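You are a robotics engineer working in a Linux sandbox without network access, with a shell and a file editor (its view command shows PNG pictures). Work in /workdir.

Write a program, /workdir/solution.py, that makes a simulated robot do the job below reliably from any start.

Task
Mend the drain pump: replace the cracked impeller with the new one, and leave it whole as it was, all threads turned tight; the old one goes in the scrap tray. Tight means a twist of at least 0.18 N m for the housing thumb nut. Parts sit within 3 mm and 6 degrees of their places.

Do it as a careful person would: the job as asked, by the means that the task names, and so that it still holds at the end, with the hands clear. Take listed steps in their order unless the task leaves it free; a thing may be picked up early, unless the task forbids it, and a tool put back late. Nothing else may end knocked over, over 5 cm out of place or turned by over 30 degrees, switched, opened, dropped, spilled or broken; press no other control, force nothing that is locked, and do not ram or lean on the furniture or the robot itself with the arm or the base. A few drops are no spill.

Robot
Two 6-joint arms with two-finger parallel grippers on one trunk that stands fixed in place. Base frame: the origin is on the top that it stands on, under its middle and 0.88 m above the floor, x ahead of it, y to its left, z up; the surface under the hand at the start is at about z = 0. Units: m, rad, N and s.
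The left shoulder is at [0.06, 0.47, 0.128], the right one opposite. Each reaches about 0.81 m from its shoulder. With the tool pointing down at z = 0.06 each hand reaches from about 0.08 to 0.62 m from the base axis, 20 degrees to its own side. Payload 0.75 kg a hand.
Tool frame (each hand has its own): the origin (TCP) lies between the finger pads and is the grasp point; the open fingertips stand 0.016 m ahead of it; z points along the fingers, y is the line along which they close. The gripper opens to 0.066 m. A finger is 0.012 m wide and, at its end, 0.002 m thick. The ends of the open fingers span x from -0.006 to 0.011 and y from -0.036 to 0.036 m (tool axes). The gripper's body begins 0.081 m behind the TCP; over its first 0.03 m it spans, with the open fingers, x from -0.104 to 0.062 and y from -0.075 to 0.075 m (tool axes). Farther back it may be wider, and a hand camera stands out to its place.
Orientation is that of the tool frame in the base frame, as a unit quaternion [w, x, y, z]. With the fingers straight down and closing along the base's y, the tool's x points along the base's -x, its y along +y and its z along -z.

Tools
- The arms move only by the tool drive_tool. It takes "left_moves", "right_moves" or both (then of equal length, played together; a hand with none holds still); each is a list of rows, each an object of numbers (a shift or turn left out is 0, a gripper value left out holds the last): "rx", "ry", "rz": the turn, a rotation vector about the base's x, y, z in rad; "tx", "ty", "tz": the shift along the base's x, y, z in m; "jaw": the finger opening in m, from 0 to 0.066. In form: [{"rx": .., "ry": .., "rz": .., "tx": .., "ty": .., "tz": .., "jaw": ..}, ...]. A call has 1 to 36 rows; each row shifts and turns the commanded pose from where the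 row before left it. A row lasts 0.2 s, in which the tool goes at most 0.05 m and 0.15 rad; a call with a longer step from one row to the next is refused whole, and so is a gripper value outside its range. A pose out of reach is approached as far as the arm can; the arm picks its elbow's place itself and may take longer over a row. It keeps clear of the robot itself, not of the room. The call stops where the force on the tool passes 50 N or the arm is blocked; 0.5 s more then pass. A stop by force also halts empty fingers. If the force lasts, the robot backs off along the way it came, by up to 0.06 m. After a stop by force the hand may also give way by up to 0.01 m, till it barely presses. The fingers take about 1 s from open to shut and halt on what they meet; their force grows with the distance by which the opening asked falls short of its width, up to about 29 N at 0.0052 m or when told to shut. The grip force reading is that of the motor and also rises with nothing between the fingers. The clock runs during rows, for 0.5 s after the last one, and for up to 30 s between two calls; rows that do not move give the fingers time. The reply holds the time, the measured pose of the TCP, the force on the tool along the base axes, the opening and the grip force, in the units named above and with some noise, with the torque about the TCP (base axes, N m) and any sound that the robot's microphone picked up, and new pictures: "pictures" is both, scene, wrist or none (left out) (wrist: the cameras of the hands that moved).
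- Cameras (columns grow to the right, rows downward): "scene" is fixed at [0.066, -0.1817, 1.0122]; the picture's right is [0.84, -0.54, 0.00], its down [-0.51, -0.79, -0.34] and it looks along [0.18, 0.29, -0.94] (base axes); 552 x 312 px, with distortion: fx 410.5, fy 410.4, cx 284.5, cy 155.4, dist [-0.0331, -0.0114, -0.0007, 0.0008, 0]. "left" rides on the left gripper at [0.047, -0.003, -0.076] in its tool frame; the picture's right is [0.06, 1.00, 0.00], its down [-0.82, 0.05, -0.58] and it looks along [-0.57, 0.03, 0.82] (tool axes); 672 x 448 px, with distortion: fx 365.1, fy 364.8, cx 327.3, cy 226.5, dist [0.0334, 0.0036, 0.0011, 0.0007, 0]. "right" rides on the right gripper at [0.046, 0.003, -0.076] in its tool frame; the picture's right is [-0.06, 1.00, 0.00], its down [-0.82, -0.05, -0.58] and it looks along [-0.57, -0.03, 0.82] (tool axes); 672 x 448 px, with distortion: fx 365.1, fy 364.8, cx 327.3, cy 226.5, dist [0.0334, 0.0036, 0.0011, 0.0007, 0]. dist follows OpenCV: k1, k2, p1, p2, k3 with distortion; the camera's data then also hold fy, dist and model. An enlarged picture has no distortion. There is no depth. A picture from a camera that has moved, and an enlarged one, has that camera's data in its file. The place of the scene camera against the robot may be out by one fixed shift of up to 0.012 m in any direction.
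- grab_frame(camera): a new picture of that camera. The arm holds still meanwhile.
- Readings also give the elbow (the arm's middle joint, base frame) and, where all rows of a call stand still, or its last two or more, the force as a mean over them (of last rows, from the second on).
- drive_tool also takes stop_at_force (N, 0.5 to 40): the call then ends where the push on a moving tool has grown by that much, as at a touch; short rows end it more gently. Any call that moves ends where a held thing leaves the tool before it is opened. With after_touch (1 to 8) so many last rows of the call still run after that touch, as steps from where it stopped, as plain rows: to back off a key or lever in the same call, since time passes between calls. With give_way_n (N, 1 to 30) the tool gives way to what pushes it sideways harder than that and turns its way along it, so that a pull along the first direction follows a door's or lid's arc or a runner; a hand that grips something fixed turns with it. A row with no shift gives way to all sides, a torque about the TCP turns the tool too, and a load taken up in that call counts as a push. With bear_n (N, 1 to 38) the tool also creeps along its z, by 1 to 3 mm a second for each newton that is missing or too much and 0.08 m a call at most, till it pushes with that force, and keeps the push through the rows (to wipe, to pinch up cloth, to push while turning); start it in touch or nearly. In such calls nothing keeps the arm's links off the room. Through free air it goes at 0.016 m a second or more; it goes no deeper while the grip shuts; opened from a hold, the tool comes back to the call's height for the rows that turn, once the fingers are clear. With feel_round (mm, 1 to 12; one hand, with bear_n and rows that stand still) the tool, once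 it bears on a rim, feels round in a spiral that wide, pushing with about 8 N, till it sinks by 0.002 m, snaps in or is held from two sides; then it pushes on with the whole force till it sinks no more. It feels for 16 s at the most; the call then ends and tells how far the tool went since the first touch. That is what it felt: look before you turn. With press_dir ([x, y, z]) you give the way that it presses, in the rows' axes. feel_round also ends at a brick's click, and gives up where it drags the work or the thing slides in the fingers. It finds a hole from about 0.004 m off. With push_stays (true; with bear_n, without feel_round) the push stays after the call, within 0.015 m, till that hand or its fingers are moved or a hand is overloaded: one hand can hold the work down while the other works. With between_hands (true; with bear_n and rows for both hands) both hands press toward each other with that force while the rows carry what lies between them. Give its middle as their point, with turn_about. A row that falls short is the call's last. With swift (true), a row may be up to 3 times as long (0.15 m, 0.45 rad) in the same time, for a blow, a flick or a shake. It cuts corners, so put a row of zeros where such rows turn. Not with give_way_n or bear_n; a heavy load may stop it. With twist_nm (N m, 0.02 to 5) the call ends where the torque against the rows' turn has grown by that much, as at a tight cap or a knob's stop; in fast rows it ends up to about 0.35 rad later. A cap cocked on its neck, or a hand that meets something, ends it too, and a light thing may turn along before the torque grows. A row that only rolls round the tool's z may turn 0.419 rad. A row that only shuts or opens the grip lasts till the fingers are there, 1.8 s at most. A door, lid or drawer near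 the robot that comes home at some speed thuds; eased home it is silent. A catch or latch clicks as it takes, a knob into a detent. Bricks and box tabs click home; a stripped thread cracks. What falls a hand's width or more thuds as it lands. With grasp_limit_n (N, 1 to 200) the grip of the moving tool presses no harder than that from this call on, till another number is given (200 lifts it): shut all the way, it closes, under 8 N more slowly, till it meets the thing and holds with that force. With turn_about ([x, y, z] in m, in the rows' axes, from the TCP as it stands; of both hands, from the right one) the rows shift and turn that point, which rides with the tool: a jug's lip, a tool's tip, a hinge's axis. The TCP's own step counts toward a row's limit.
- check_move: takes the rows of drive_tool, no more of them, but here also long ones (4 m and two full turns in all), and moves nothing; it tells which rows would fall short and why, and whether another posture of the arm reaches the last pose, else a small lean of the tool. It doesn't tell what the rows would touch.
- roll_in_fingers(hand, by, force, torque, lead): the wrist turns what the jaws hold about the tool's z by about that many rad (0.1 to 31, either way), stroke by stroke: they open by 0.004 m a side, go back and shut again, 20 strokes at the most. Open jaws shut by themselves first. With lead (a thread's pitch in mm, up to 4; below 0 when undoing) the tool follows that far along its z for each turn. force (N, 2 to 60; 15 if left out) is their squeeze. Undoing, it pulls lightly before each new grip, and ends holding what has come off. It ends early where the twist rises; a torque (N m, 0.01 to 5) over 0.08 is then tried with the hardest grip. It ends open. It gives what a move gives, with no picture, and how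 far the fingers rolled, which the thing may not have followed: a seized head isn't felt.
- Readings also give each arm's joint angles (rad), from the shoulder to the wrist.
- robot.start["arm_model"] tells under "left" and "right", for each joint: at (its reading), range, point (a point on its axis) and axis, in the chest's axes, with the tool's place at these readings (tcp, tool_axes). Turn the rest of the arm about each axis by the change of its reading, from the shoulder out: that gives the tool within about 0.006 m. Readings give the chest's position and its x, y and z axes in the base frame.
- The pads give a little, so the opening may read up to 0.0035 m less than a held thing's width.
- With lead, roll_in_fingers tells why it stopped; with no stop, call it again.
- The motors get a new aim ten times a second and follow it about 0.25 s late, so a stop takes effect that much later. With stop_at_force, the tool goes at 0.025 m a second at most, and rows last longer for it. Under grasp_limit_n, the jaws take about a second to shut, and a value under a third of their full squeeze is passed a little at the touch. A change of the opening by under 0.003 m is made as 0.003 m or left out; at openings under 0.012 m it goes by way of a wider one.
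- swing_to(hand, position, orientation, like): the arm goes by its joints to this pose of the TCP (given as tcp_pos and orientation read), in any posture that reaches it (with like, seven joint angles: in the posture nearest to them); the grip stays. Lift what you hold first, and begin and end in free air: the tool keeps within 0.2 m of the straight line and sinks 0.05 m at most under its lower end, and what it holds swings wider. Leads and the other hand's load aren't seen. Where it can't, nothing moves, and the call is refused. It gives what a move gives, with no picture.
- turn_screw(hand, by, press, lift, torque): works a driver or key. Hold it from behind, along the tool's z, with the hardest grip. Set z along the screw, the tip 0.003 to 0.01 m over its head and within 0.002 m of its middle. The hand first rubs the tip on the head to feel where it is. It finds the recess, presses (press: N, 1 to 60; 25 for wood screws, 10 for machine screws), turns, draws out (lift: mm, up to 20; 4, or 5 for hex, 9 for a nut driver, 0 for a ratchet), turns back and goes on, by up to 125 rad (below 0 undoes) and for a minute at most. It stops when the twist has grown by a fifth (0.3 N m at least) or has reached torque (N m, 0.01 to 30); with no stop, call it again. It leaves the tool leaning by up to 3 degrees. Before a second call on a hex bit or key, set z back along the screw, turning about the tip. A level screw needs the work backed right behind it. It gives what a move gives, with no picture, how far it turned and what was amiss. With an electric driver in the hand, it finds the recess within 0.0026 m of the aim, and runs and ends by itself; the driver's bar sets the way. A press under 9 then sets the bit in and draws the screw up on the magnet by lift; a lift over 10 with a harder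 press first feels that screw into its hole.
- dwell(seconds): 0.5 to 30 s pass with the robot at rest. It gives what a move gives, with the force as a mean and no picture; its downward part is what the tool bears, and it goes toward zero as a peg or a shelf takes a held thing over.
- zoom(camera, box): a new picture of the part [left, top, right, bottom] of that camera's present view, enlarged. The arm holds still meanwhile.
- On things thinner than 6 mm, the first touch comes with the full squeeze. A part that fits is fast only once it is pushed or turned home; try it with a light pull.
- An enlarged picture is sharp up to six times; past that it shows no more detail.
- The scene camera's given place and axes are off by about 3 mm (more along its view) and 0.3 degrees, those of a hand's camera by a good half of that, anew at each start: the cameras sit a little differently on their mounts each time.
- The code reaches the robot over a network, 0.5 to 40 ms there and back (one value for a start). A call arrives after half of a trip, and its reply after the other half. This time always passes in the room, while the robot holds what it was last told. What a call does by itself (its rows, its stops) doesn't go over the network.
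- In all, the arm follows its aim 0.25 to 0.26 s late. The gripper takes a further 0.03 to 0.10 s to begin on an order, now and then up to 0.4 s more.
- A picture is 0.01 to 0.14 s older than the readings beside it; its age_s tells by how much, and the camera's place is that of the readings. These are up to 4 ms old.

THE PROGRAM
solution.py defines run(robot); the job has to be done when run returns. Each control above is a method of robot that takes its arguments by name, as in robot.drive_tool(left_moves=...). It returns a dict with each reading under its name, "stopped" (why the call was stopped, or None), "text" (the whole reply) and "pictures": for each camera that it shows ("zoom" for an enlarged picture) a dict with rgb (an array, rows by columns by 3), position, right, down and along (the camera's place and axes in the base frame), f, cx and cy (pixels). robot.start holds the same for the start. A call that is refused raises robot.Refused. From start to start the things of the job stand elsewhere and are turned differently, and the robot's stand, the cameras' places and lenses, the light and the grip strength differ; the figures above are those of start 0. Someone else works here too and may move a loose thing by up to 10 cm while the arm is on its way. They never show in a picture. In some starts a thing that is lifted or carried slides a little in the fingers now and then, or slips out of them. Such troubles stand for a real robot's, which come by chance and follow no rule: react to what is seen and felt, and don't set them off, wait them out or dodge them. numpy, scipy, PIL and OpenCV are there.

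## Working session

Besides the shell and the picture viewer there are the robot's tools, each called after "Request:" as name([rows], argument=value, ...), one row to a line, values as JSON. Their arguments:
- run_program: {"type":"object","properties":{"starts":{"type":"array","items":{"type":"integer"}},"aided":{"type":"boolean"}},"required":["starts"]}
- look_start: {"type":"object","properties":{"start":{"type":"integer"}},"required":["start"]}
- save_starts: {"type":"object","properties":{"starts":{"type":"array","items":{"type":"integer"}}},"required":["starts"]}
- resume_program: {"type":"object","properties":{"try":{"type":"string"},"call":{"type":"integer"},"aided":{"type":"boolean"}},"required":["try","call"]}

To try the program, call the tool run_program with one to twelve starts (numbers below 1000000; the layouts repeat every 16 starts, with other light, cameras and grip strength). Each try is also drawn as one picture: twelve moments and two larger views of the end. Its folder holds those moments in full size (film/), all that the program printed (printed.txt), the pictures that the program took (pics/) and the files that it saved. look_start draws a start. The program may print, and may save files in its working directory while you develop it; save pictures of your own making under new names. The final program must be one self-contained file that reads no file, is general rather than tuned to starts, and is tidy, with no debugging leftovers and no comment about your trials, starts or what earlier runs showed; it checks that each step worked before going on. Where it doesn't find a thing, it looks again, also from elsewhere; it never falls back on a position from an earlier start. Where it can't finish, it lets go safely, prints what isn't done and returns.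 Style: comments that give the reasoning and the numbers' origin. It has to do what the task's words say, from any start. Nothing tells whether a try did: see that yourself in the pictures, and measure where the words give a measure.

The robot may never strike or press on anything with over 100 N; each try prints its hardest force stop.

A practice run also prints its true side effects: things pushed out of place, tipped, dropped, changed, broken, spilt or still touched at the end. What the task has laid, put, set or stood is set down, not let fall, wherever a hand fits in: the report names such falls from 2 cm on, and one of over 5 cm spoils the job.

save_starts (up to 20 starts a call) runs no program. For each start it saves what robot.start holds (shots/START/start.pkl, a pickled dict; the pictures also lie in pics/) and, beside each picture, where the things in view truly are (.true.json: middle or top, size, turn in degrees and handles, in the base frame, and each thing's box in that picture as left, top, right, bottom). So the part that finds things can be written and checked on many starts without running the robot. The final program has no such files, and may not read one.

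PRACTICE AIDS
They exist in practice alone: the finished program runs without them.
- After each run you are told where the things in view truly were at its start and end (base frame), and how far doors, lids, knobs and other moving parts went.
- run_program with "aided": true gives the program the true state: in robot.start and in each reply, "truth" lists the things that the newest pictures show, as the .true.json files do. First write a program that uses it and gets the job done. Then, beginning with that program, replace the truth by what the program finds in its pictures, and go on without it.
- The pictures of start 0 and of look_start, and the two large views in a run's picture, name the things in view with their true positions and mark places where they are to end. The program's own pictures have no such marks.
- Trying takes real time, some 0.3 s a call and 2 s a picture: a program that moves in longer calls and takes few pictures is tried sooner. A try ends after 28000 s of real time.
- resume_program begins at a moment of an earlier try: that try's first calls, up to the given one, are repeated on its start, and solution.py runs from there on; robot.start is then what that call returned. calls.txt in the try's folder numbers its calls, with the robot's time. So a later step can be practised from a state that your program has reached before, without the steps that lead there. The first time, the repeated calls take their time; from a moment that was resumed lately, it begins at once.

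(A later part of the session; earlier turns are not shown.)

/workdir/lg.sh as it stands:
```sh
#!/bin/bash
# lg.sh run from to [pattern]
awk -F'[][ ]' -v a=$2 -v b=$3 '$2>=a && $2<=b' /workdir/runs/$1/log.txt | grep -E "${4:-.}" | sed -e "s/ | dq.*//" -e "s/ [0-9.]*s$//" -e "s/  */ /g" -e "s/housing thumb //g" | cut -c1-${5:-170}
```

```bash
cd /workdir && for s in 16 17 19 20 21 22 10 27 28 29 30 31; do echo "$s $(grep -h "plan housing" runs/025_start$s/log.txt | awk '{print $6}' | tr '\n' ' ') flat: $(grep -E "fit.*level" runs/025_start$s/log.txt | awk '{print $6}' | tr '\n' ' ')"; done; ./lg.sh 025_start20 440 610 "##|PRINT|level|err" 130
```

```text
16 left left  flat: 0.82 0.86 0.81 0.80 0.85 0.91 0.81 0.87 0.85 0.87 0.82 0.83 0.72 
17 left left left  flat: 0.89 0.91 0.93 0.92 0.91 0.91 0.92 0.88 
19 left left  flat: 0.85 0.87 0.87 0.83 0.85 0.81 0.83 0.84 0.80 0.84 
20 right right right right right right right  flat: 0.00 0.52 0.67 0.57 0.53 0.59 0.77 0.59 0.61 0.53 0.59 0.60 0.67 0.60 0.68 0.81 0.65 0.64 0.64 0.62 0.69 0.73 0.66 0.62 0.71 0.55 0.48 0.65 0.42 
21 left left  flat: 0.89 0.91 0.90 0.89 0.88 0.89 0.90 0.88 0.88 0.86 0.89 0.87 0.82 
22 left left  flat: 0.74 0.89 0.93 0.94 0.93 0.92 0.91 0.93 0.92 0.93 0.91 0.82 
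10 right right right right  flat: 0.88 0.79 0.78 0.00 0.74 0.77 0.90 0.90 0.91 0.70 0.77 0.67 0.72 0.65 0.61 0.71 0.81 0.69 
27 left left  flat: 0.81 0.83 0.87 0.85 0.78 0.91 0.80 0.87 0.91 0.87 0.74 0.86 0.64 
28 left left left  flat: 0.89 0.93 0.93 0.91 0.90 0.91 0.92 0.89 0.91 0.89 0.88 0.90 0.84 
29 left left  flat: 0.88 0.89 0.90 0.89 0.75 0.91 0.74 0.74 0.70 0.76 0.88 0.90 0.72 
30 left left  flat: 0.81 0.86 0.88 0.75 0.89 0.81 0.84 0.86 0.86 0.89 0.92 0.79 0.93 
31 left left  flat: 0.92 0.85 0.86 0.91 0.92 0.91 0.79 
[454 777] ## grip housing 0.0304
[460 786] ## hold housing [-25.1 -0.2 -53.3] yaw -21.4 tilt 31.2
[464 793] fit v164 pump 0.00 [217. 89.3 88.7] yaw -0.3 tilt 0.0 level
[464 793] PRINT Setback: the pump is not clearly seen.
[476 811] ## lower True [ -2.3 -1.7 -30.1] [-0.3 0.5 0.2] 15.4
[487 829] ## found pump [217.8 90. 88.8] yaw 179.2 tilt 0.3 [('pump housing', [0.183, -0.259, 0.024], -85.0, 0), ('drain pump moto
[487 829] ## plan housing right [ 211. -249. 49.] yaw 18 lean 31 | [208. 87. 143.] yaw -163 lean 30 |
[501 845] ## grip housing 0.0313
[507 853] ## hold housing [ 19.4 -2.9 -52.6] yaw -17.4 tilt 32.3
[512 864] fit v175 pump 0.52 [206.5 91.3 88.7] yaw -179.3 tilt 0.0 level
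[512 864] err r [18. 4.1 5.1] [-5.2 2.6 2.8]
[514 866] fit v176 pump 0.67 [231. 78.7 88.7] yaw 178.7 tilt 0.0 level
[514 866] err r [ 4.7 15.2 5.1] [-5.2 2.6 3.2]
[516 867] fit v177 pump 0.57 [204.8 90.2 88.7] yaw 179.4 tilt 0.0 level
[516 867] err r [17.6 15. 5.1] [-5.3 2.5 3. ]
[518 869] fit v178 pump 0.53 [230.8 101.1 88.7] yaw 178.8 tilt 0.0 level
[518 869] err r [4.7 3.7 5.1] [-5.3 2.4 3.3]
[520 870] fit v179 pump 0.59 [218.7 90.5 88.7] yaw 179.4 tilt 0.0 level
[520 870] err r [3.7 3.2 5.1] [-5.3 2.4 3.1]
[521 870] ## hold housing [ 19.1 -2.5 -52.3] yaw -17.4 tilt 32.0
[522 870] fit v181 pump 0.77 [219.7 89.1 88.7] yaw -179.9 tilt 0.0 level
[522 870] err r [1.8 4.3 5.1] [-5.3 2.5 2.2]
[524 872] fit v182 pump 0.59 [217.1 90. 88.7] yaw 178.7 tilt 0.0 level
[524 872] err r [2.5 4.2 5.1] [-5.3 2.4 2.7]
[526 874] fit v183 pump 0.61 [219. 90. 88.7] yaw 177.9 tilt 0.0 level
[526 874] err r [1.4 3.9 5.1] [-5.3 2.4 4. ]
[528 875] fit v184 pump 0.53 [217.9 90.1 88.7] yaw 179.2 tilt 0.0 level
[528 875] err r [1.2 3.8 5.1] [-5.3 2.4 3.9]
[530 876] fit v185 pump 0.59 [213.3 88.2 88.7] yaw -176.9 tilt 0.0 level
[530 876] err r [5.6 6. 5.1] [-5.3 2.5 0. ]
[532 878] fit v186 pump 0.60 [220.2 90.8 88.7] yaw 177.2 tilt 0.0 level
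[532 878] err r [3.3 4.7 5.1] [-5.3 2.4 2. ]
[534 879] fit v187 pump 0.67 [219. 90.6 88.7] yaw 177.6 tilt 0.0 level
[534 879] err r [2.2 3.7 5.1] [-5.3 2.3 3.5]
[536 881] fit v188 pump 0.60 [217.8 89.9 88.7] yaw 179.2 tilt 0.0 level
[536 881] err r [2.2 3.7 5.1] [-5.4 2.3 3.5]
[538 882] fit v189 pump 0.68 [218.9 89.6 88.7] yaw 179.4 tilt 0.0 level
[538 882] err r [1. 4.1 5.1] [-5.3 2.3 3.4]
[544 890] ## lower True [-0. -4.4 -7.9] [ 0.2 1.3 -0.3] 4.3
[545 890] ## hold housing [ 19. -2.3 -52.1] yaw -17.4 tilt 32.0
[546 890] fit v191 pump 0.81 [217. 90.1 88.7] yaw 179.4 tilt 0.0 level
[546 890] err r [1.8 4. 5.1] [-5.3 2.3 3.2]
[548 892] fit v192 pump 0.65 [218.8 90.6 88.7] yaw 178.0 tilt 0.0 level
[548 892] err r [0.8 3.1 5.1] [-5.4 2.3 4.3]
[550 894] fit v193 pump 0.64 [212.7 86.4 88.7] yaw -176.6 tilt 0.0 level
[550 894] err r [6. 7.2 5.1] [-5.3 2.4 0.1]
[552 895] fit v194 pump 0.64 [218.6 92.3 88.7] yaw 177.2 tilt 0.0 level
[552 895] err r [5.4 4.5 5.1] [-5.4 2.3 2.1]
[554 897] fit v195 pump 0.62 [220.3 92.3 88.7] yaw 178.6 tilt 0.0 level
[554 897] err r [2.9 2. 5.1] [-5.4 2.2 2.7]
[556 898] fit v196 pump 0.69 [219.2 88.7 88.7] yaw 178.5 tilt 0.0 level
[556 898] err r [1.5 3.2 5.1] [-5.4 2.2 3.4]
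[558 899] fit v197 pump 0.73 [218.1 89.3 88.7] yaw 178.9 tilt 0.0 level
[558 899] err r [1.2 3.7 5.1] [-5.4 2.2 3.6]
[560 900] fit v198 pump 0.66 [217.9 90.7 88.7] yaw 179.4 tilt 0.0 level
[560 900] err r [1.1 3. 5.1] [-5.4 2.2 3.4]
[562 902] fit v199 pump 0.62 [217.9 89.4 88.7] yaw 179.1 tilt 0.0 level
[562 902] err r [1. 3.5 5.1] [-5.4 2.2 3.5]
[564 903] fit v200 pump 0.71 [214.1 89.5 88.7] yaw -179.0 tilt 0.0 level
[564 903] err r [4.5 4.2 5.1] [-5.4 2.2 1.7]
[564 903] PRINT Setback: the hand does not get to its place.
[573 920] ## lower True [ 0.3 0.1 -38.4] [-0.1 0.2 0.1] 12.1
[576 923] ## plan housing right [ 215. -241. 61.] yaw 20 lean 29 | [208. 87. 143.] yaw -163 lean 30 |
[579 924] PRINT Setback: the housing is not where it was.
[588 937] ## found housing [ 208.7 -253.7 -2.1] yaw -177.6 tilt 2.6 [('pump housing', [0.184, -0.259, 0.024], -84.0, 0), ('nut', [
[588 937] ## plan housing right [ 197. -256. 52.] yaw -158 lean 32 | [208. 87. 143.] yaw -163 lean 30 |
[601 955] ## grip housing 0.0307
[607 961] PRINT Setback: the housing is not clearly seen in the fingers.
```

```bash
cd /workdir && ls && wc -l src/*.py && cat src/a_head.py src/b_shapes.py src/c_vision.py
```

```text
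build.py
dev
ed.py
go.py
lg.sh
mont.py
pics
runs
shots
solution.py
src
src_025
start0
tab.py
   84 src/a_head.py
  134 src/b_shapes.py
  200 src/c_vision.py
  286 src/d_arm.py
  234 src/e_bench.py
  350 src/f_job.py
 1288 total
"""Mend the drain pump: swap the cracked impeller for the new one and close the pump again.

The order of work: undo both thumb nuts, lift off the housing, pull the cracked impeller and lay it
in the scrap tray, push the new one home, put the housing back, and turn both nuts tight.

The hands lie some millimetres and degrees from where they are read, while the impeller and the
housing have about 1 mm of play on their pins. So all close work is steered by the hand cameras:
outline models of the parts are fitted to the edges in a picture, which places the hand against the
pump, and a part in the hand, to about 0.3 mm. No colours are used, as each camera has its own cast.

Poses are 4 x 4 matrices in the base frame. Lengths are in m, except in the shape models (mm).
"""
import copy
import itertools

import cv2
import numpy as np
from numpy.linalg import inv, norm
from scipy.optimize import least_squares
from scipy.spatial.transform import Rotation

MM = 0.001
DEG = np.pi / 180
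UP = np.array([0.0, 0.0, 1.0])


class Setback(Exception):
    """A step did not work out; it is worth another try."""


class GiveUp(Exception):
    """The job cannot be finished."""


# ---------------------------------------------------------------------------------------- poses

def pose(rotation, position):
    T = np.eye(4)
    T[:3, :3], T[:3, 3] = rotation, position
    return T


def shift(x=0.0, y=0.0, z=0.0):
    return pose(np.eye(3), (x, y, z))


def turn(x=0.0, y=0.0, z=0.0):
    """The rotation with this rotation vector."""
    return pose(cv2.Rodrigues(np.array([x, y, z], float))[0], 0)


def apply(T, points):
    return np.asarray(points) @ T[:3, :3].T + T[:3, 3]


def between(A, B):
    """The shift and the rotation vector, along the base axes, that lead from A to B."""
    return np.r_[B[:3, 3] - A[:3, 3], Rotation.from_matrix(B[:3, :3] @ A[:3, :3].T).as_rotvec()]


def moved(T, step):
    """The inverse of between: moved(A, between(A, B)) is B."""
    return pose((turn(*step[3:]) @ T)[:3, :3], T[:3, 3] + step[:3])


def unit(vectors):
    return vectors / (norm(vectors, axis=-1, keepdims=True) + 1e-12)


def heading(vector):
    return np.arctan2(vector[1], vector[0])


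def tilt(T):
    return np.arccos(np.clip(T[2, 2], -1, 1))


def upright(T):
    return shift(*T[:3, 3]) @ turn(z=heading(T[:3, 0]))


DOWN = turn(y=np.pi)  # fingers down, closing along y; the hand's camera then looks toward +x


# --------------------------------------------------------------------------------------- shapes

class Prism:
    """A prism over an anticlockwise polygon, given in mm. A shape model is a list of prisms.

    show names the edges that can be seen in pictures: t(op), b(ottom), s(ides). A solid prism is
    convex and hides what lies behind it. With rounding, it is the core of a body that is so much
    larger all round and whose edges show only against the background.
    """

    def __init__(self, corners, z0, z1, show="tbs", solid=True, rounding=0.0):
        ring = np.c_[corners, np.zeros(len(corners))] * MM
        low, high = z0 * MM * UP, z1 * MM * UP
        faces = unit(np.cross(np.roll(ring, -1, 0) - ring, UP))
        samples = []
        for a, b, face, last in zip(ring, np.roll(ring, -1, 0), faces, np.roll(faces, 1, 0)):
            edges = {"t": (a + high, b + high, UP), "b": (a + low, b + low, -UP),
                     "s": (a + low, a + high, last)}
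            for start, end, other in (edges[kind] for kind in show):
                count = int(np.ceil(norm(end - start) / (2 * MM)))
                sharp = not rounding and face @ other < 0.5
                samples += [np.r_[start + (end - start) * (k + 0.5) / count, unit(end - start),
                                  face, other, sharp] for k in range(count)]
        samples = np.array(samples).reshape(-1, 13)
        self.points, self.sharp, self.rounding = samples[:, :3], samples[:, 12] > 0, rounding * MM
        self.vectors = samples[:, 3:12].reshape(-1, 3, 3)  # along the edge; its two faces' normals
        self.solid = solid
        ring = ring[::max(1, len(ring) // 16)]  # 16 sides are enough for hiding things
        self.hull = np.vstack([ring + low, ring + high])
        self.normals = np.vstack([unit(np.cross(np.roll(ring, -1, 0) - ring, UP)), -UP, UP])
        self.anchors = np.vstack([ring, low, high])

    def placed(self, T):
        other = copy.copy(self)
        other.points, other.hull, other.anchors = (
            apply(T, p) for p in (self.points, self.hull, self.anchors))
        other.vectors, other.normals = (v @ T[:3, :3].T for v in (self.vectors, self.normals))
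        return other

    def edges(self, eye):
        """Points on the edges that face the eye, and the edges' directions there."""
        sight = eye - self.points
        facing = (np.einsum("ijk,ik->ij", self.vectors[:, 1:], sight) > 0).sum(1)
        seen = (facing == 1) | (facing == 2) & self.sharp
        points, vectors = self.points[seen], self.vectors[seen]
        if self.rounding:
            out = unit(np.cross(sight[seen], vectors[:, 0]))
            side = np.sign((out * vectors[:, 1:].sum(1)).sum(1, keepdims=True))
            points = points + self.rounding * side * out
        return points, vectors[:, 0]

    def heights(self, points):
        """How far each point lies outside each face."""
        return points @ self.normals.T - (self.normals * self.anchors).sum(1)

    def hides(self, points, eye):
        """Which of the points' lines of sight pass more than 0.3 mm deep through this prism."""
        room = -self.heights(points) - 0.3 * MM
        rate = (eye - points) @ self.normals.T + 1e-15
        crossing = room / rate
        return np.where(rate < 0, crossing, 0).max(1) < np.where(rate > 0, crossing, 1).min(1)


def cylinder(radius, z0, z1, show="tbs", solid=True):
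    angles = np.linspace(0, 2 * np.pi, max(16, int(3.2 * radius)), endpoint=False)
    return Prism(radius * np.c_[np.cos(angles), np.sin(angles)], z0, z1, show, solid)


def box(x0, x1, y0, y1, z0, z1, show="tbs", solid=True, rounding=0.0):
    r = rounding
    corners = [(x0 + r, y0 + r), (x1 - r, y0 + r), (x1 - r, y1 - r), (x0 + r, y1 - r)]
    return Prism(corners, z0 + r, z1 - r, show, solid, rounding)


def rounded(x, y, radius):
    """The corners of a rectangle that reaches to x and y each way and is rounded off."""
    angles = np.arange(11.25, 360, 22.5) * DEG
    circle = np.c_[np.cos(angles), np.sin(angles)]
    return radius * circle + np.sign(circle) * (x - radius, y - radius)


def knurl():
    """A thumb nut's rim of 18 trapezoid teeth."""
    angles = (20 * np.arange(18)[:, None] + [-7, -3, 3, 7]).ravel() * DEG
    radii = np.tile([12.05, 13.25, 13.25, 12.05], 18)
    return Prism(np.c_[radii * np.cos(angles), radii * np.sin(angles)], 4, 14, "tb", solid=False)


def placed(T, model):
    return [prism.placed(T) for prism in model]


def outline(model, T, eye, thin=1):
    """The visible edge points of a model at pose T (each thin-th), with the edges' directions."""
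    eye = apply(inv(T), eye)
    points, along = (np.vstack(x)[::thin] for x in zip(*(prism.edges(eye) for prism in model)))
    for prism in model:
        if prism.solid:
            seen = ~prism.hides(points, eye)
            points, along = points[seen], along[seen]
    return apply(T, points), along @ T[:3, :3].T


# The sizes are measured from close pictures of the parts. The pump's frame has its origin where the
# shaft meets the top of the motor's plate; the studs lie along y and the outlet points along -x.
# Each loose part has its origin in the middle of its underside.
BOARD_DROP, TABLE_DROP = 82 * MM, 94 * MM  # from the plate down to the work board and to the table
STUD_Y, STUD_TOP, SHAFT_TOP = 47 * MM, 17 * MM, 21.5 * MM
MOTOR = [
    box(-55, 55, -75, 75, -82, -64, "ts", rounding=2),  # foot
    box(-26, 54, -34, 34, -68, -25, ""),  # core and coil
    box(-38, 38, -58, 58, -7, 0, rounding=2),  # plate
    cylinder(26.3, 0, 3.4, "t"), cylinder(26.9, 0, 2.4, "t"),  # boss and its sealing ring
    cylinder(2.9, 7, 20.5, "ts"), cylinder(5.5, 5, 7),  # shaft and its washer
    Prism([(-29, -34), (-29, -26.7), (-36.4, -30.3)], 0, 0, "t", solid=False),  # painted arrow
    *(cylinder(2.9, 0, 15.8).placed(shift(y=y)) for y in (STUD_Y, -STUD_Y)),
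]
HOUSING = [
    cylinder(31, 0, 35.6), box(-10, 10, -57, 57, 0, 6.8),  # body and ears
    *(cylinder(3.6, 0, 6.8, solid=False, show="tb").placed(shift(y=y)) for y in (STUD_Y, -STUD_Y)),
    cylinder(16, 35.6, 54, "bs"), cylinder(16.9, 55, 57, "s"),  # neck and its bead
    cylinder(16, 50, 61.8, "t"), cylinder(13, 50, 61.8, "t", solid=False),  # its rim
    box(-26, -10, -29, -10, 9, 29, ""),  # root of the outlet
    *placed(shift(0, -18.6 * MM, 19 * MM) @ turn(y=-np.pi / 2),  # outlet
            [cylinder(10, 30, 63, "s"), cylinder(10, 0, 71.6, "t"),
             cylinder(7.8, 60, 71.6, "t", solid=False)]),
]
NUT = [knurl(), cylinder(12.2, 4, 14, ""), cylinder(13.2, 4, 14, "s", solid=False),
       cylinder(8, 0, 4, "bs"), cylinder(3.36, 0, 14, "tb", solid=False)]  # collar and hole
IMPELLER = [cylinder(21.1, 0, 1.3), cylinder(6.55, 1.3, 22.4, "ts"),  # disc, hub and six vanes
            *(box(5, 20.6, -0.96, 0.96, 1.3, 11.7, "ts").placed(turn(z=(30 + 60 * k) * DEG))
              for k in range(6))]
TRAY = [Prism(rounded(50, 60, 10), 23, 25, "t"), Prism(rounded(47.3, 57.3, 7.3), 4, 25, "t", False),
        Prism(rounded(47.5, 57.5, 8), 2, 20, "b", False, rounding=2)]
# --------------------------------------------------------------------------------------- vision

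GOOD_FIT = 0.52  # a right fit finds edges under 0.65 to 0.95 of an outline, a wrong one under 0.4


class View:
    """A picture without distortion, with the pose T of its camera and a mask of usable pixels."""

    def __init__(self, picture):
        self.f = np.array([picture["f"], picture.get("fy", picture["f"])])
        self.middle = np.array([picture["cx"], picture["cy"]])
        rgb = np.ascontiguousarray(picture["rgb"])
        if picture.get("dist") is not None:
            K = np.vstack([np.c_[np.diag(self.f), self.middle], UP])
            maps = cv2.initUndistortRectifyMap(K, np.array(picture["dist"], float), None, K,
                                               rgb.shape[1::-1], cv2.CV_32FC1)
            rgb = cv2.remap(rgb, *maps, cv2.INTER_CUBIC, borderMode=cv2.BORDER_REPLICATE)
        axes = np.array([picture["right"], picture["down"], picture["along"]]).T
        self.T = pose(Rotation.from_matrix(axes).as_matrix(), picture["position"])
        self.size = np.array(rgb.shape[1::-1])
        # The square root gives edges in the shade about the weight of those in the light.
        self.image = cv2.GaussianBlur(16 * np.sqrt(rgb.astype(np.float32) + 4), (0, 0), 0.7)
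        self.mask = np.zeros(rgb.shape[:2], np.uint8)
        self.mask[8:-8, 14:-14] = 1  # undistorting smears the border
        self.responses = {}

    def pixels(self, points):
        local = (np.asarray(points) - self.T[:3, 3]) @ self.T[:3, :3]
        return local[..., :2] / np.maximum(local[..., 2:], 5 * MM) * self.f + self.middle

    def scale(self, point):
        """Pixels per metre at this point."""
        return self.f[0] / max((point - self.T[:3, 3]) @ self.T[:3, 2], 0.02)

    def at_height(self, pixel, z):
        ray = self.T[:3, :3] @ np.r_[(pixel - self.middle) / self.f, 1]
        return self.T[:3, 3] + ray * (z - self.T[2, 3]) / ray[2]

    def usable(self, pixels):
        column, row = np.clip(pixels, 0, self.size - 1).astype(int).T
        return self.mask[row, column] > 0

    def plain(self, pixels):
        """For each pixel, whether all round it is in view, and whether no edge runs there.

        Grain and soft shadows change a picture by less than 10 within 7 pixels.
        """
        smooth = cv2.GaussianBlur(self.image, (0, 0), 1.5)
        contrast = cv2.morphologyEx(smooth, cv2.MORPH_GRADIENT, np.ones((7, 7))).max(2)
        column, row = np.clip(pixels, 0, self.size - 1).astype(int).transpose(2, 0, 1)
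        return cv2.erode(self.mask, np.ones((15, 15)))[row, column] > 0, contrast[row, column] < 10

    def cover(self, points):
        """Leave out the convex body with these corners, and 4 pixels round it."""
        hull = cv2.convexHull(self.pixels(points).round().astype(np.int32))
        cv2.fillPoly(self.mask, [hull], 0)
        cv2.polylines(self.mask, [hull], True, 0, 8)
        self.responses = {}

    def across(self, points, along):
        """The pixels of edge points, and the directions across the edges in the picture."""
        pixels = self.pixels(points)
        tangent = unit(self.pixels(points + 0.1 * MM * along) - pixels)
        return pixels, tangent[:, ::-1] * [-1, 1]

    def nearest_edges(self, pixels, across, span):
        """For each pixel, the offset of the best edge within span, and its strength (0: none)."""
        offsets = np.arange(-span - 1, span + 1.1, 0.5)
        lines = pixels[:, None] + offsets[:, None] * across[:, None]
        profile = 0
        for side in (-1.5, 0, 1.5):  # three lines side by side even out the grain
            x, y = (lines + side * across[:, None, ::-1] * [1, -1]).astype(np.float32).T
            profile = profile + cv2.remap(self.image, x.T, y.T, cv2.INTER_LINEAR,
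                                          borderMode=cv2.BORDER_REPLICATE) / 3
        slope = np.sqrt(((profile[:, 2:] - profile[:, :-2]) ** 2).mean(2))
        before, here, after, offsets = slope[:, :-2], slope[:, 1:-1], slope[:, 2:], offsets[2:-2]
        peak = (here > before) & (here >= after) & (here > 2)  # grain stays under 2 a pixel
        merit = peak * np.sqrt(here) * np.exp(-(offsets / span) ** 2)
        best = np.arange(len(pixels)), merit.argmax(1)
        a, b, c = before[best], here[best], after[best]
        vertex = np.clip(0.5 * (a - c) / (a - 2 * b + c - 1e-9), -0.5, 0.5)
        return offsets[best[1]] + 0.5 * vertex, b * peak[best]

    def response(self, shrink):
        """How clearly an edge runs across each of 8 directions, in a picture so many times smaller."""
        if not self.responses:
            smooth = cv2.GaussianBlur(self.image, (0, 0), 0.7)
            dx, dy = (cv2.Sobel(smooth, -1, k, 1 - k, scale=1 / 8) for k in (1, 0))
            slopes = np.array([np.sqrt(((dx * np.cos(a) + dy * np.sin(a)) ** 2).mean(2))
                               for a in np.arange(8) * np.pi / 8], np.float32)
            slopes /= slopes.max(0) + 4  # so that strong edges do not drown faint ones
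            self.responses[0] = (slopes - np.roll(slopes, 4, 0)) * self.mask
        if shrink not in self.responses:
            self.responses[shrink] = np.array([cv2.GaussianBlur(r, (0, 0), shrink)[::shrink, ::shrink]
                                               for r in self.responses[0]])
        return self.responses[shrink]


def search(view, model, guesses, span, grain):
    """Slide each guessed pose by up to span, at its height, to where its outline meets most edges.

    grain is how far the outline may lie off the edges. Returns (merit, pose) pairs, best first.
    """
    found = []
    for T in guesses:
        scale = view.scale(T[:3, 3])
        shrink = max(1, round(grain * scale))
        reach = int(np.ceil(span * scale / shrink))
        pixels, across = view.across(*outline(model, T, view.T[:3, 3], thin=2))
        seen = (abs(pixels - view.size / 2) < view.size / 2 + reach * shrink).all(1)
        if seen.sum() < 20:
            continue
        column, row = (pixels[seen] / shrink).round().astype(int).T + reach + 1
        direction = (heading(across[seen].T) * 8 / np.pi).round().astype(int) % 8
        padded = np.pad(view.response(shrink), [(0, 0)] + [(2 * reach + 1, 2 * reach + 2)] * 2)
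        windows = np.lib.stride_tricks.sliding_window_view(padded, (2 * reach + 1,) * 2, (1, 2))
        merit = sum(windows[index] for index in zip(direction, row, column)) / len(pixels)
        slide = (np.array(np.unravel_index(merit.argmax(), merit.shape))[::-1] - reach) * shrink
        place = view.at_height(view.pixels(T[:3, 3]) + slide, T[2, 3])
        found.append((merit.max() * np.hypot(1.5, shrink), pose(T[:3, :3], place)))
    return sorted(found, key=lambda entry: -entry[0])


def refine(view, model, T, flat, spans):
    """Pull a model's outline onto the nearest edges by robust Gauss-Newton steps."""
    free = [0, 1, 5] if flat else list(range(6))
    damping = np.diag(np.array([1e3] * 3 + [10] * 3)[free])
    for span in spans:
        points, along = outline(model, T, view.T[:3, 3])
        pixels, across = view.across(points, along)
        seen = view.usable(pixels)
        if seen.sum() < 40:
            return 0.0, T
        local, pixels, across = apply(inv(T), points[seen]), pixels[seen], across[seen]
        offset, strength = view.nearest_edges(pixels, across, span)
        edges = pixels + offset[:, None] * across
        rates = np.array([((view.pixels(points[seen] + 1e-6 * axis) - pixels) * across).sum(1)
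                          for axis in np.eye(3)]).T / 1e-6
        J = np.c_[rates, np.cross(points[seen] - T[:3, 3], rates)][:, free]
        for _ in range(5):
            miss = ((edges - view.pixels(apply(T, local))) * across).sum(1)
            weighted = J.T * (strength / (strength + 6) / (1 + (4 * miss / span) ** 2))
            step = np.zeros(6)
            step[free] = np.linalg.solve(weighted @ J + damping, weighted @ miss)
            T = moved(T, step)
    return np.mean((abs(miss) < 1) & (strength > 0)), T


def fit(view, model, guesses, flat=False):
    """The best fit near the guessed poses: the share of the outline that lies on edges, and the pose.

    With flat, height and tilt stay as guessed.
    """
    fits = [refine(view, model, T, flat, (8, 6, 4, 3, 2, 2)) for T in guesses]
    for a, b, c in () if flat else ((1, 1, 1), (-1, -1, 1), (1, -1, -1), (-1, 1, -1)):
        # An outline can catch on a neighbouring edge, so shake it by 1% in depth and 1.5 degrees.
        T = max(fits, key=lambda entry: entry[0])[1]
        shake = np.r_[0.01 * c * (T[:3, 3] - view.T[:3, 3]), 0.02 * a, 0.02 * b, 0]
        fits.append(refine(view, model, moved(T, shake), flat, (6, 4, 3, 2, 2)))
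    return max(fits, key=lambda entry: entry[0])


# One finger in the tool frame with the grip shut (mm): three of its edges, and its corners.
FINGER_EDGES = MM * np.array([[(-0.6, 0, 16.3), (-17.3, 4.6, -30)],
                              [(-0.6, -0.1, 16.3), (9.1, -0.1, 16.3)],
                              [(9.1, 2.5, 16.3), (18.6, 21.8, -30)]])
FINGER_HULLS = [MM * np.array(corners) for corners in (
    [(-0.6, 0, 16.3), (9.1, 0, 16.3), (9.1, 2.5, 16.3), (22.7, 30, -50), (-33.5, 9, -75)],
    [(22.7, 30, -50), (30, 60, -60), (-30, 60, -75), (-33.5, 9, -75)])]


def on_fingers(points, opening):
    """These points of the finger model, on each of the two fingers."""
    return [(points + [0, opening / 2, 0]) * [1, side, 1] for side in (1, -1)]


def find_mount(view, mount, opening):
    """Correct a camera's pose on its hand, which is up to 4 mm off, by where it sees the fingers."""
    ends = np.vstack(on_fingers(FINGER_EDGES, opening))
    points = np.linspace(ends[:, 0], ends[:, 1], 18)[1:-1].reshape(-1, 3)
    along = np.tile(unit(ends[:, 1] - ends[:, 0]), (16, 1))

    def seen_after(step):
        view.T = moved(mount, step)
        return view.across(points, along)

    def misses(step, edges, across):
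        return np.r_[((edges - seen_after(step)[0]) * across).sum(1), 300 * step]

    grid = itertools.product(*(np.linspace(-4 * MM, 4 * MM, count) for count in (9, 11, 5)))
    step = max((np.r_[offset, 0, 0, 0] for offset in grid),
               key=lambda s: np.minimum(view.nearest_edges(*seen_after(s), 2)[1], 25).mean())
    for span in (8, 4, 2):
        pixels, across = seen_after(step)
        offset, strength = view.nearest_edges(pixels, across, span)
        found = pixels + offset[:, None] * across, across * (strength > 6)[:, None]
        step = least_squares(misses, step, args=found, loss="soft_l1", f_scale=0.5, x_scale=MM).x
    return moved(mount, step)
```

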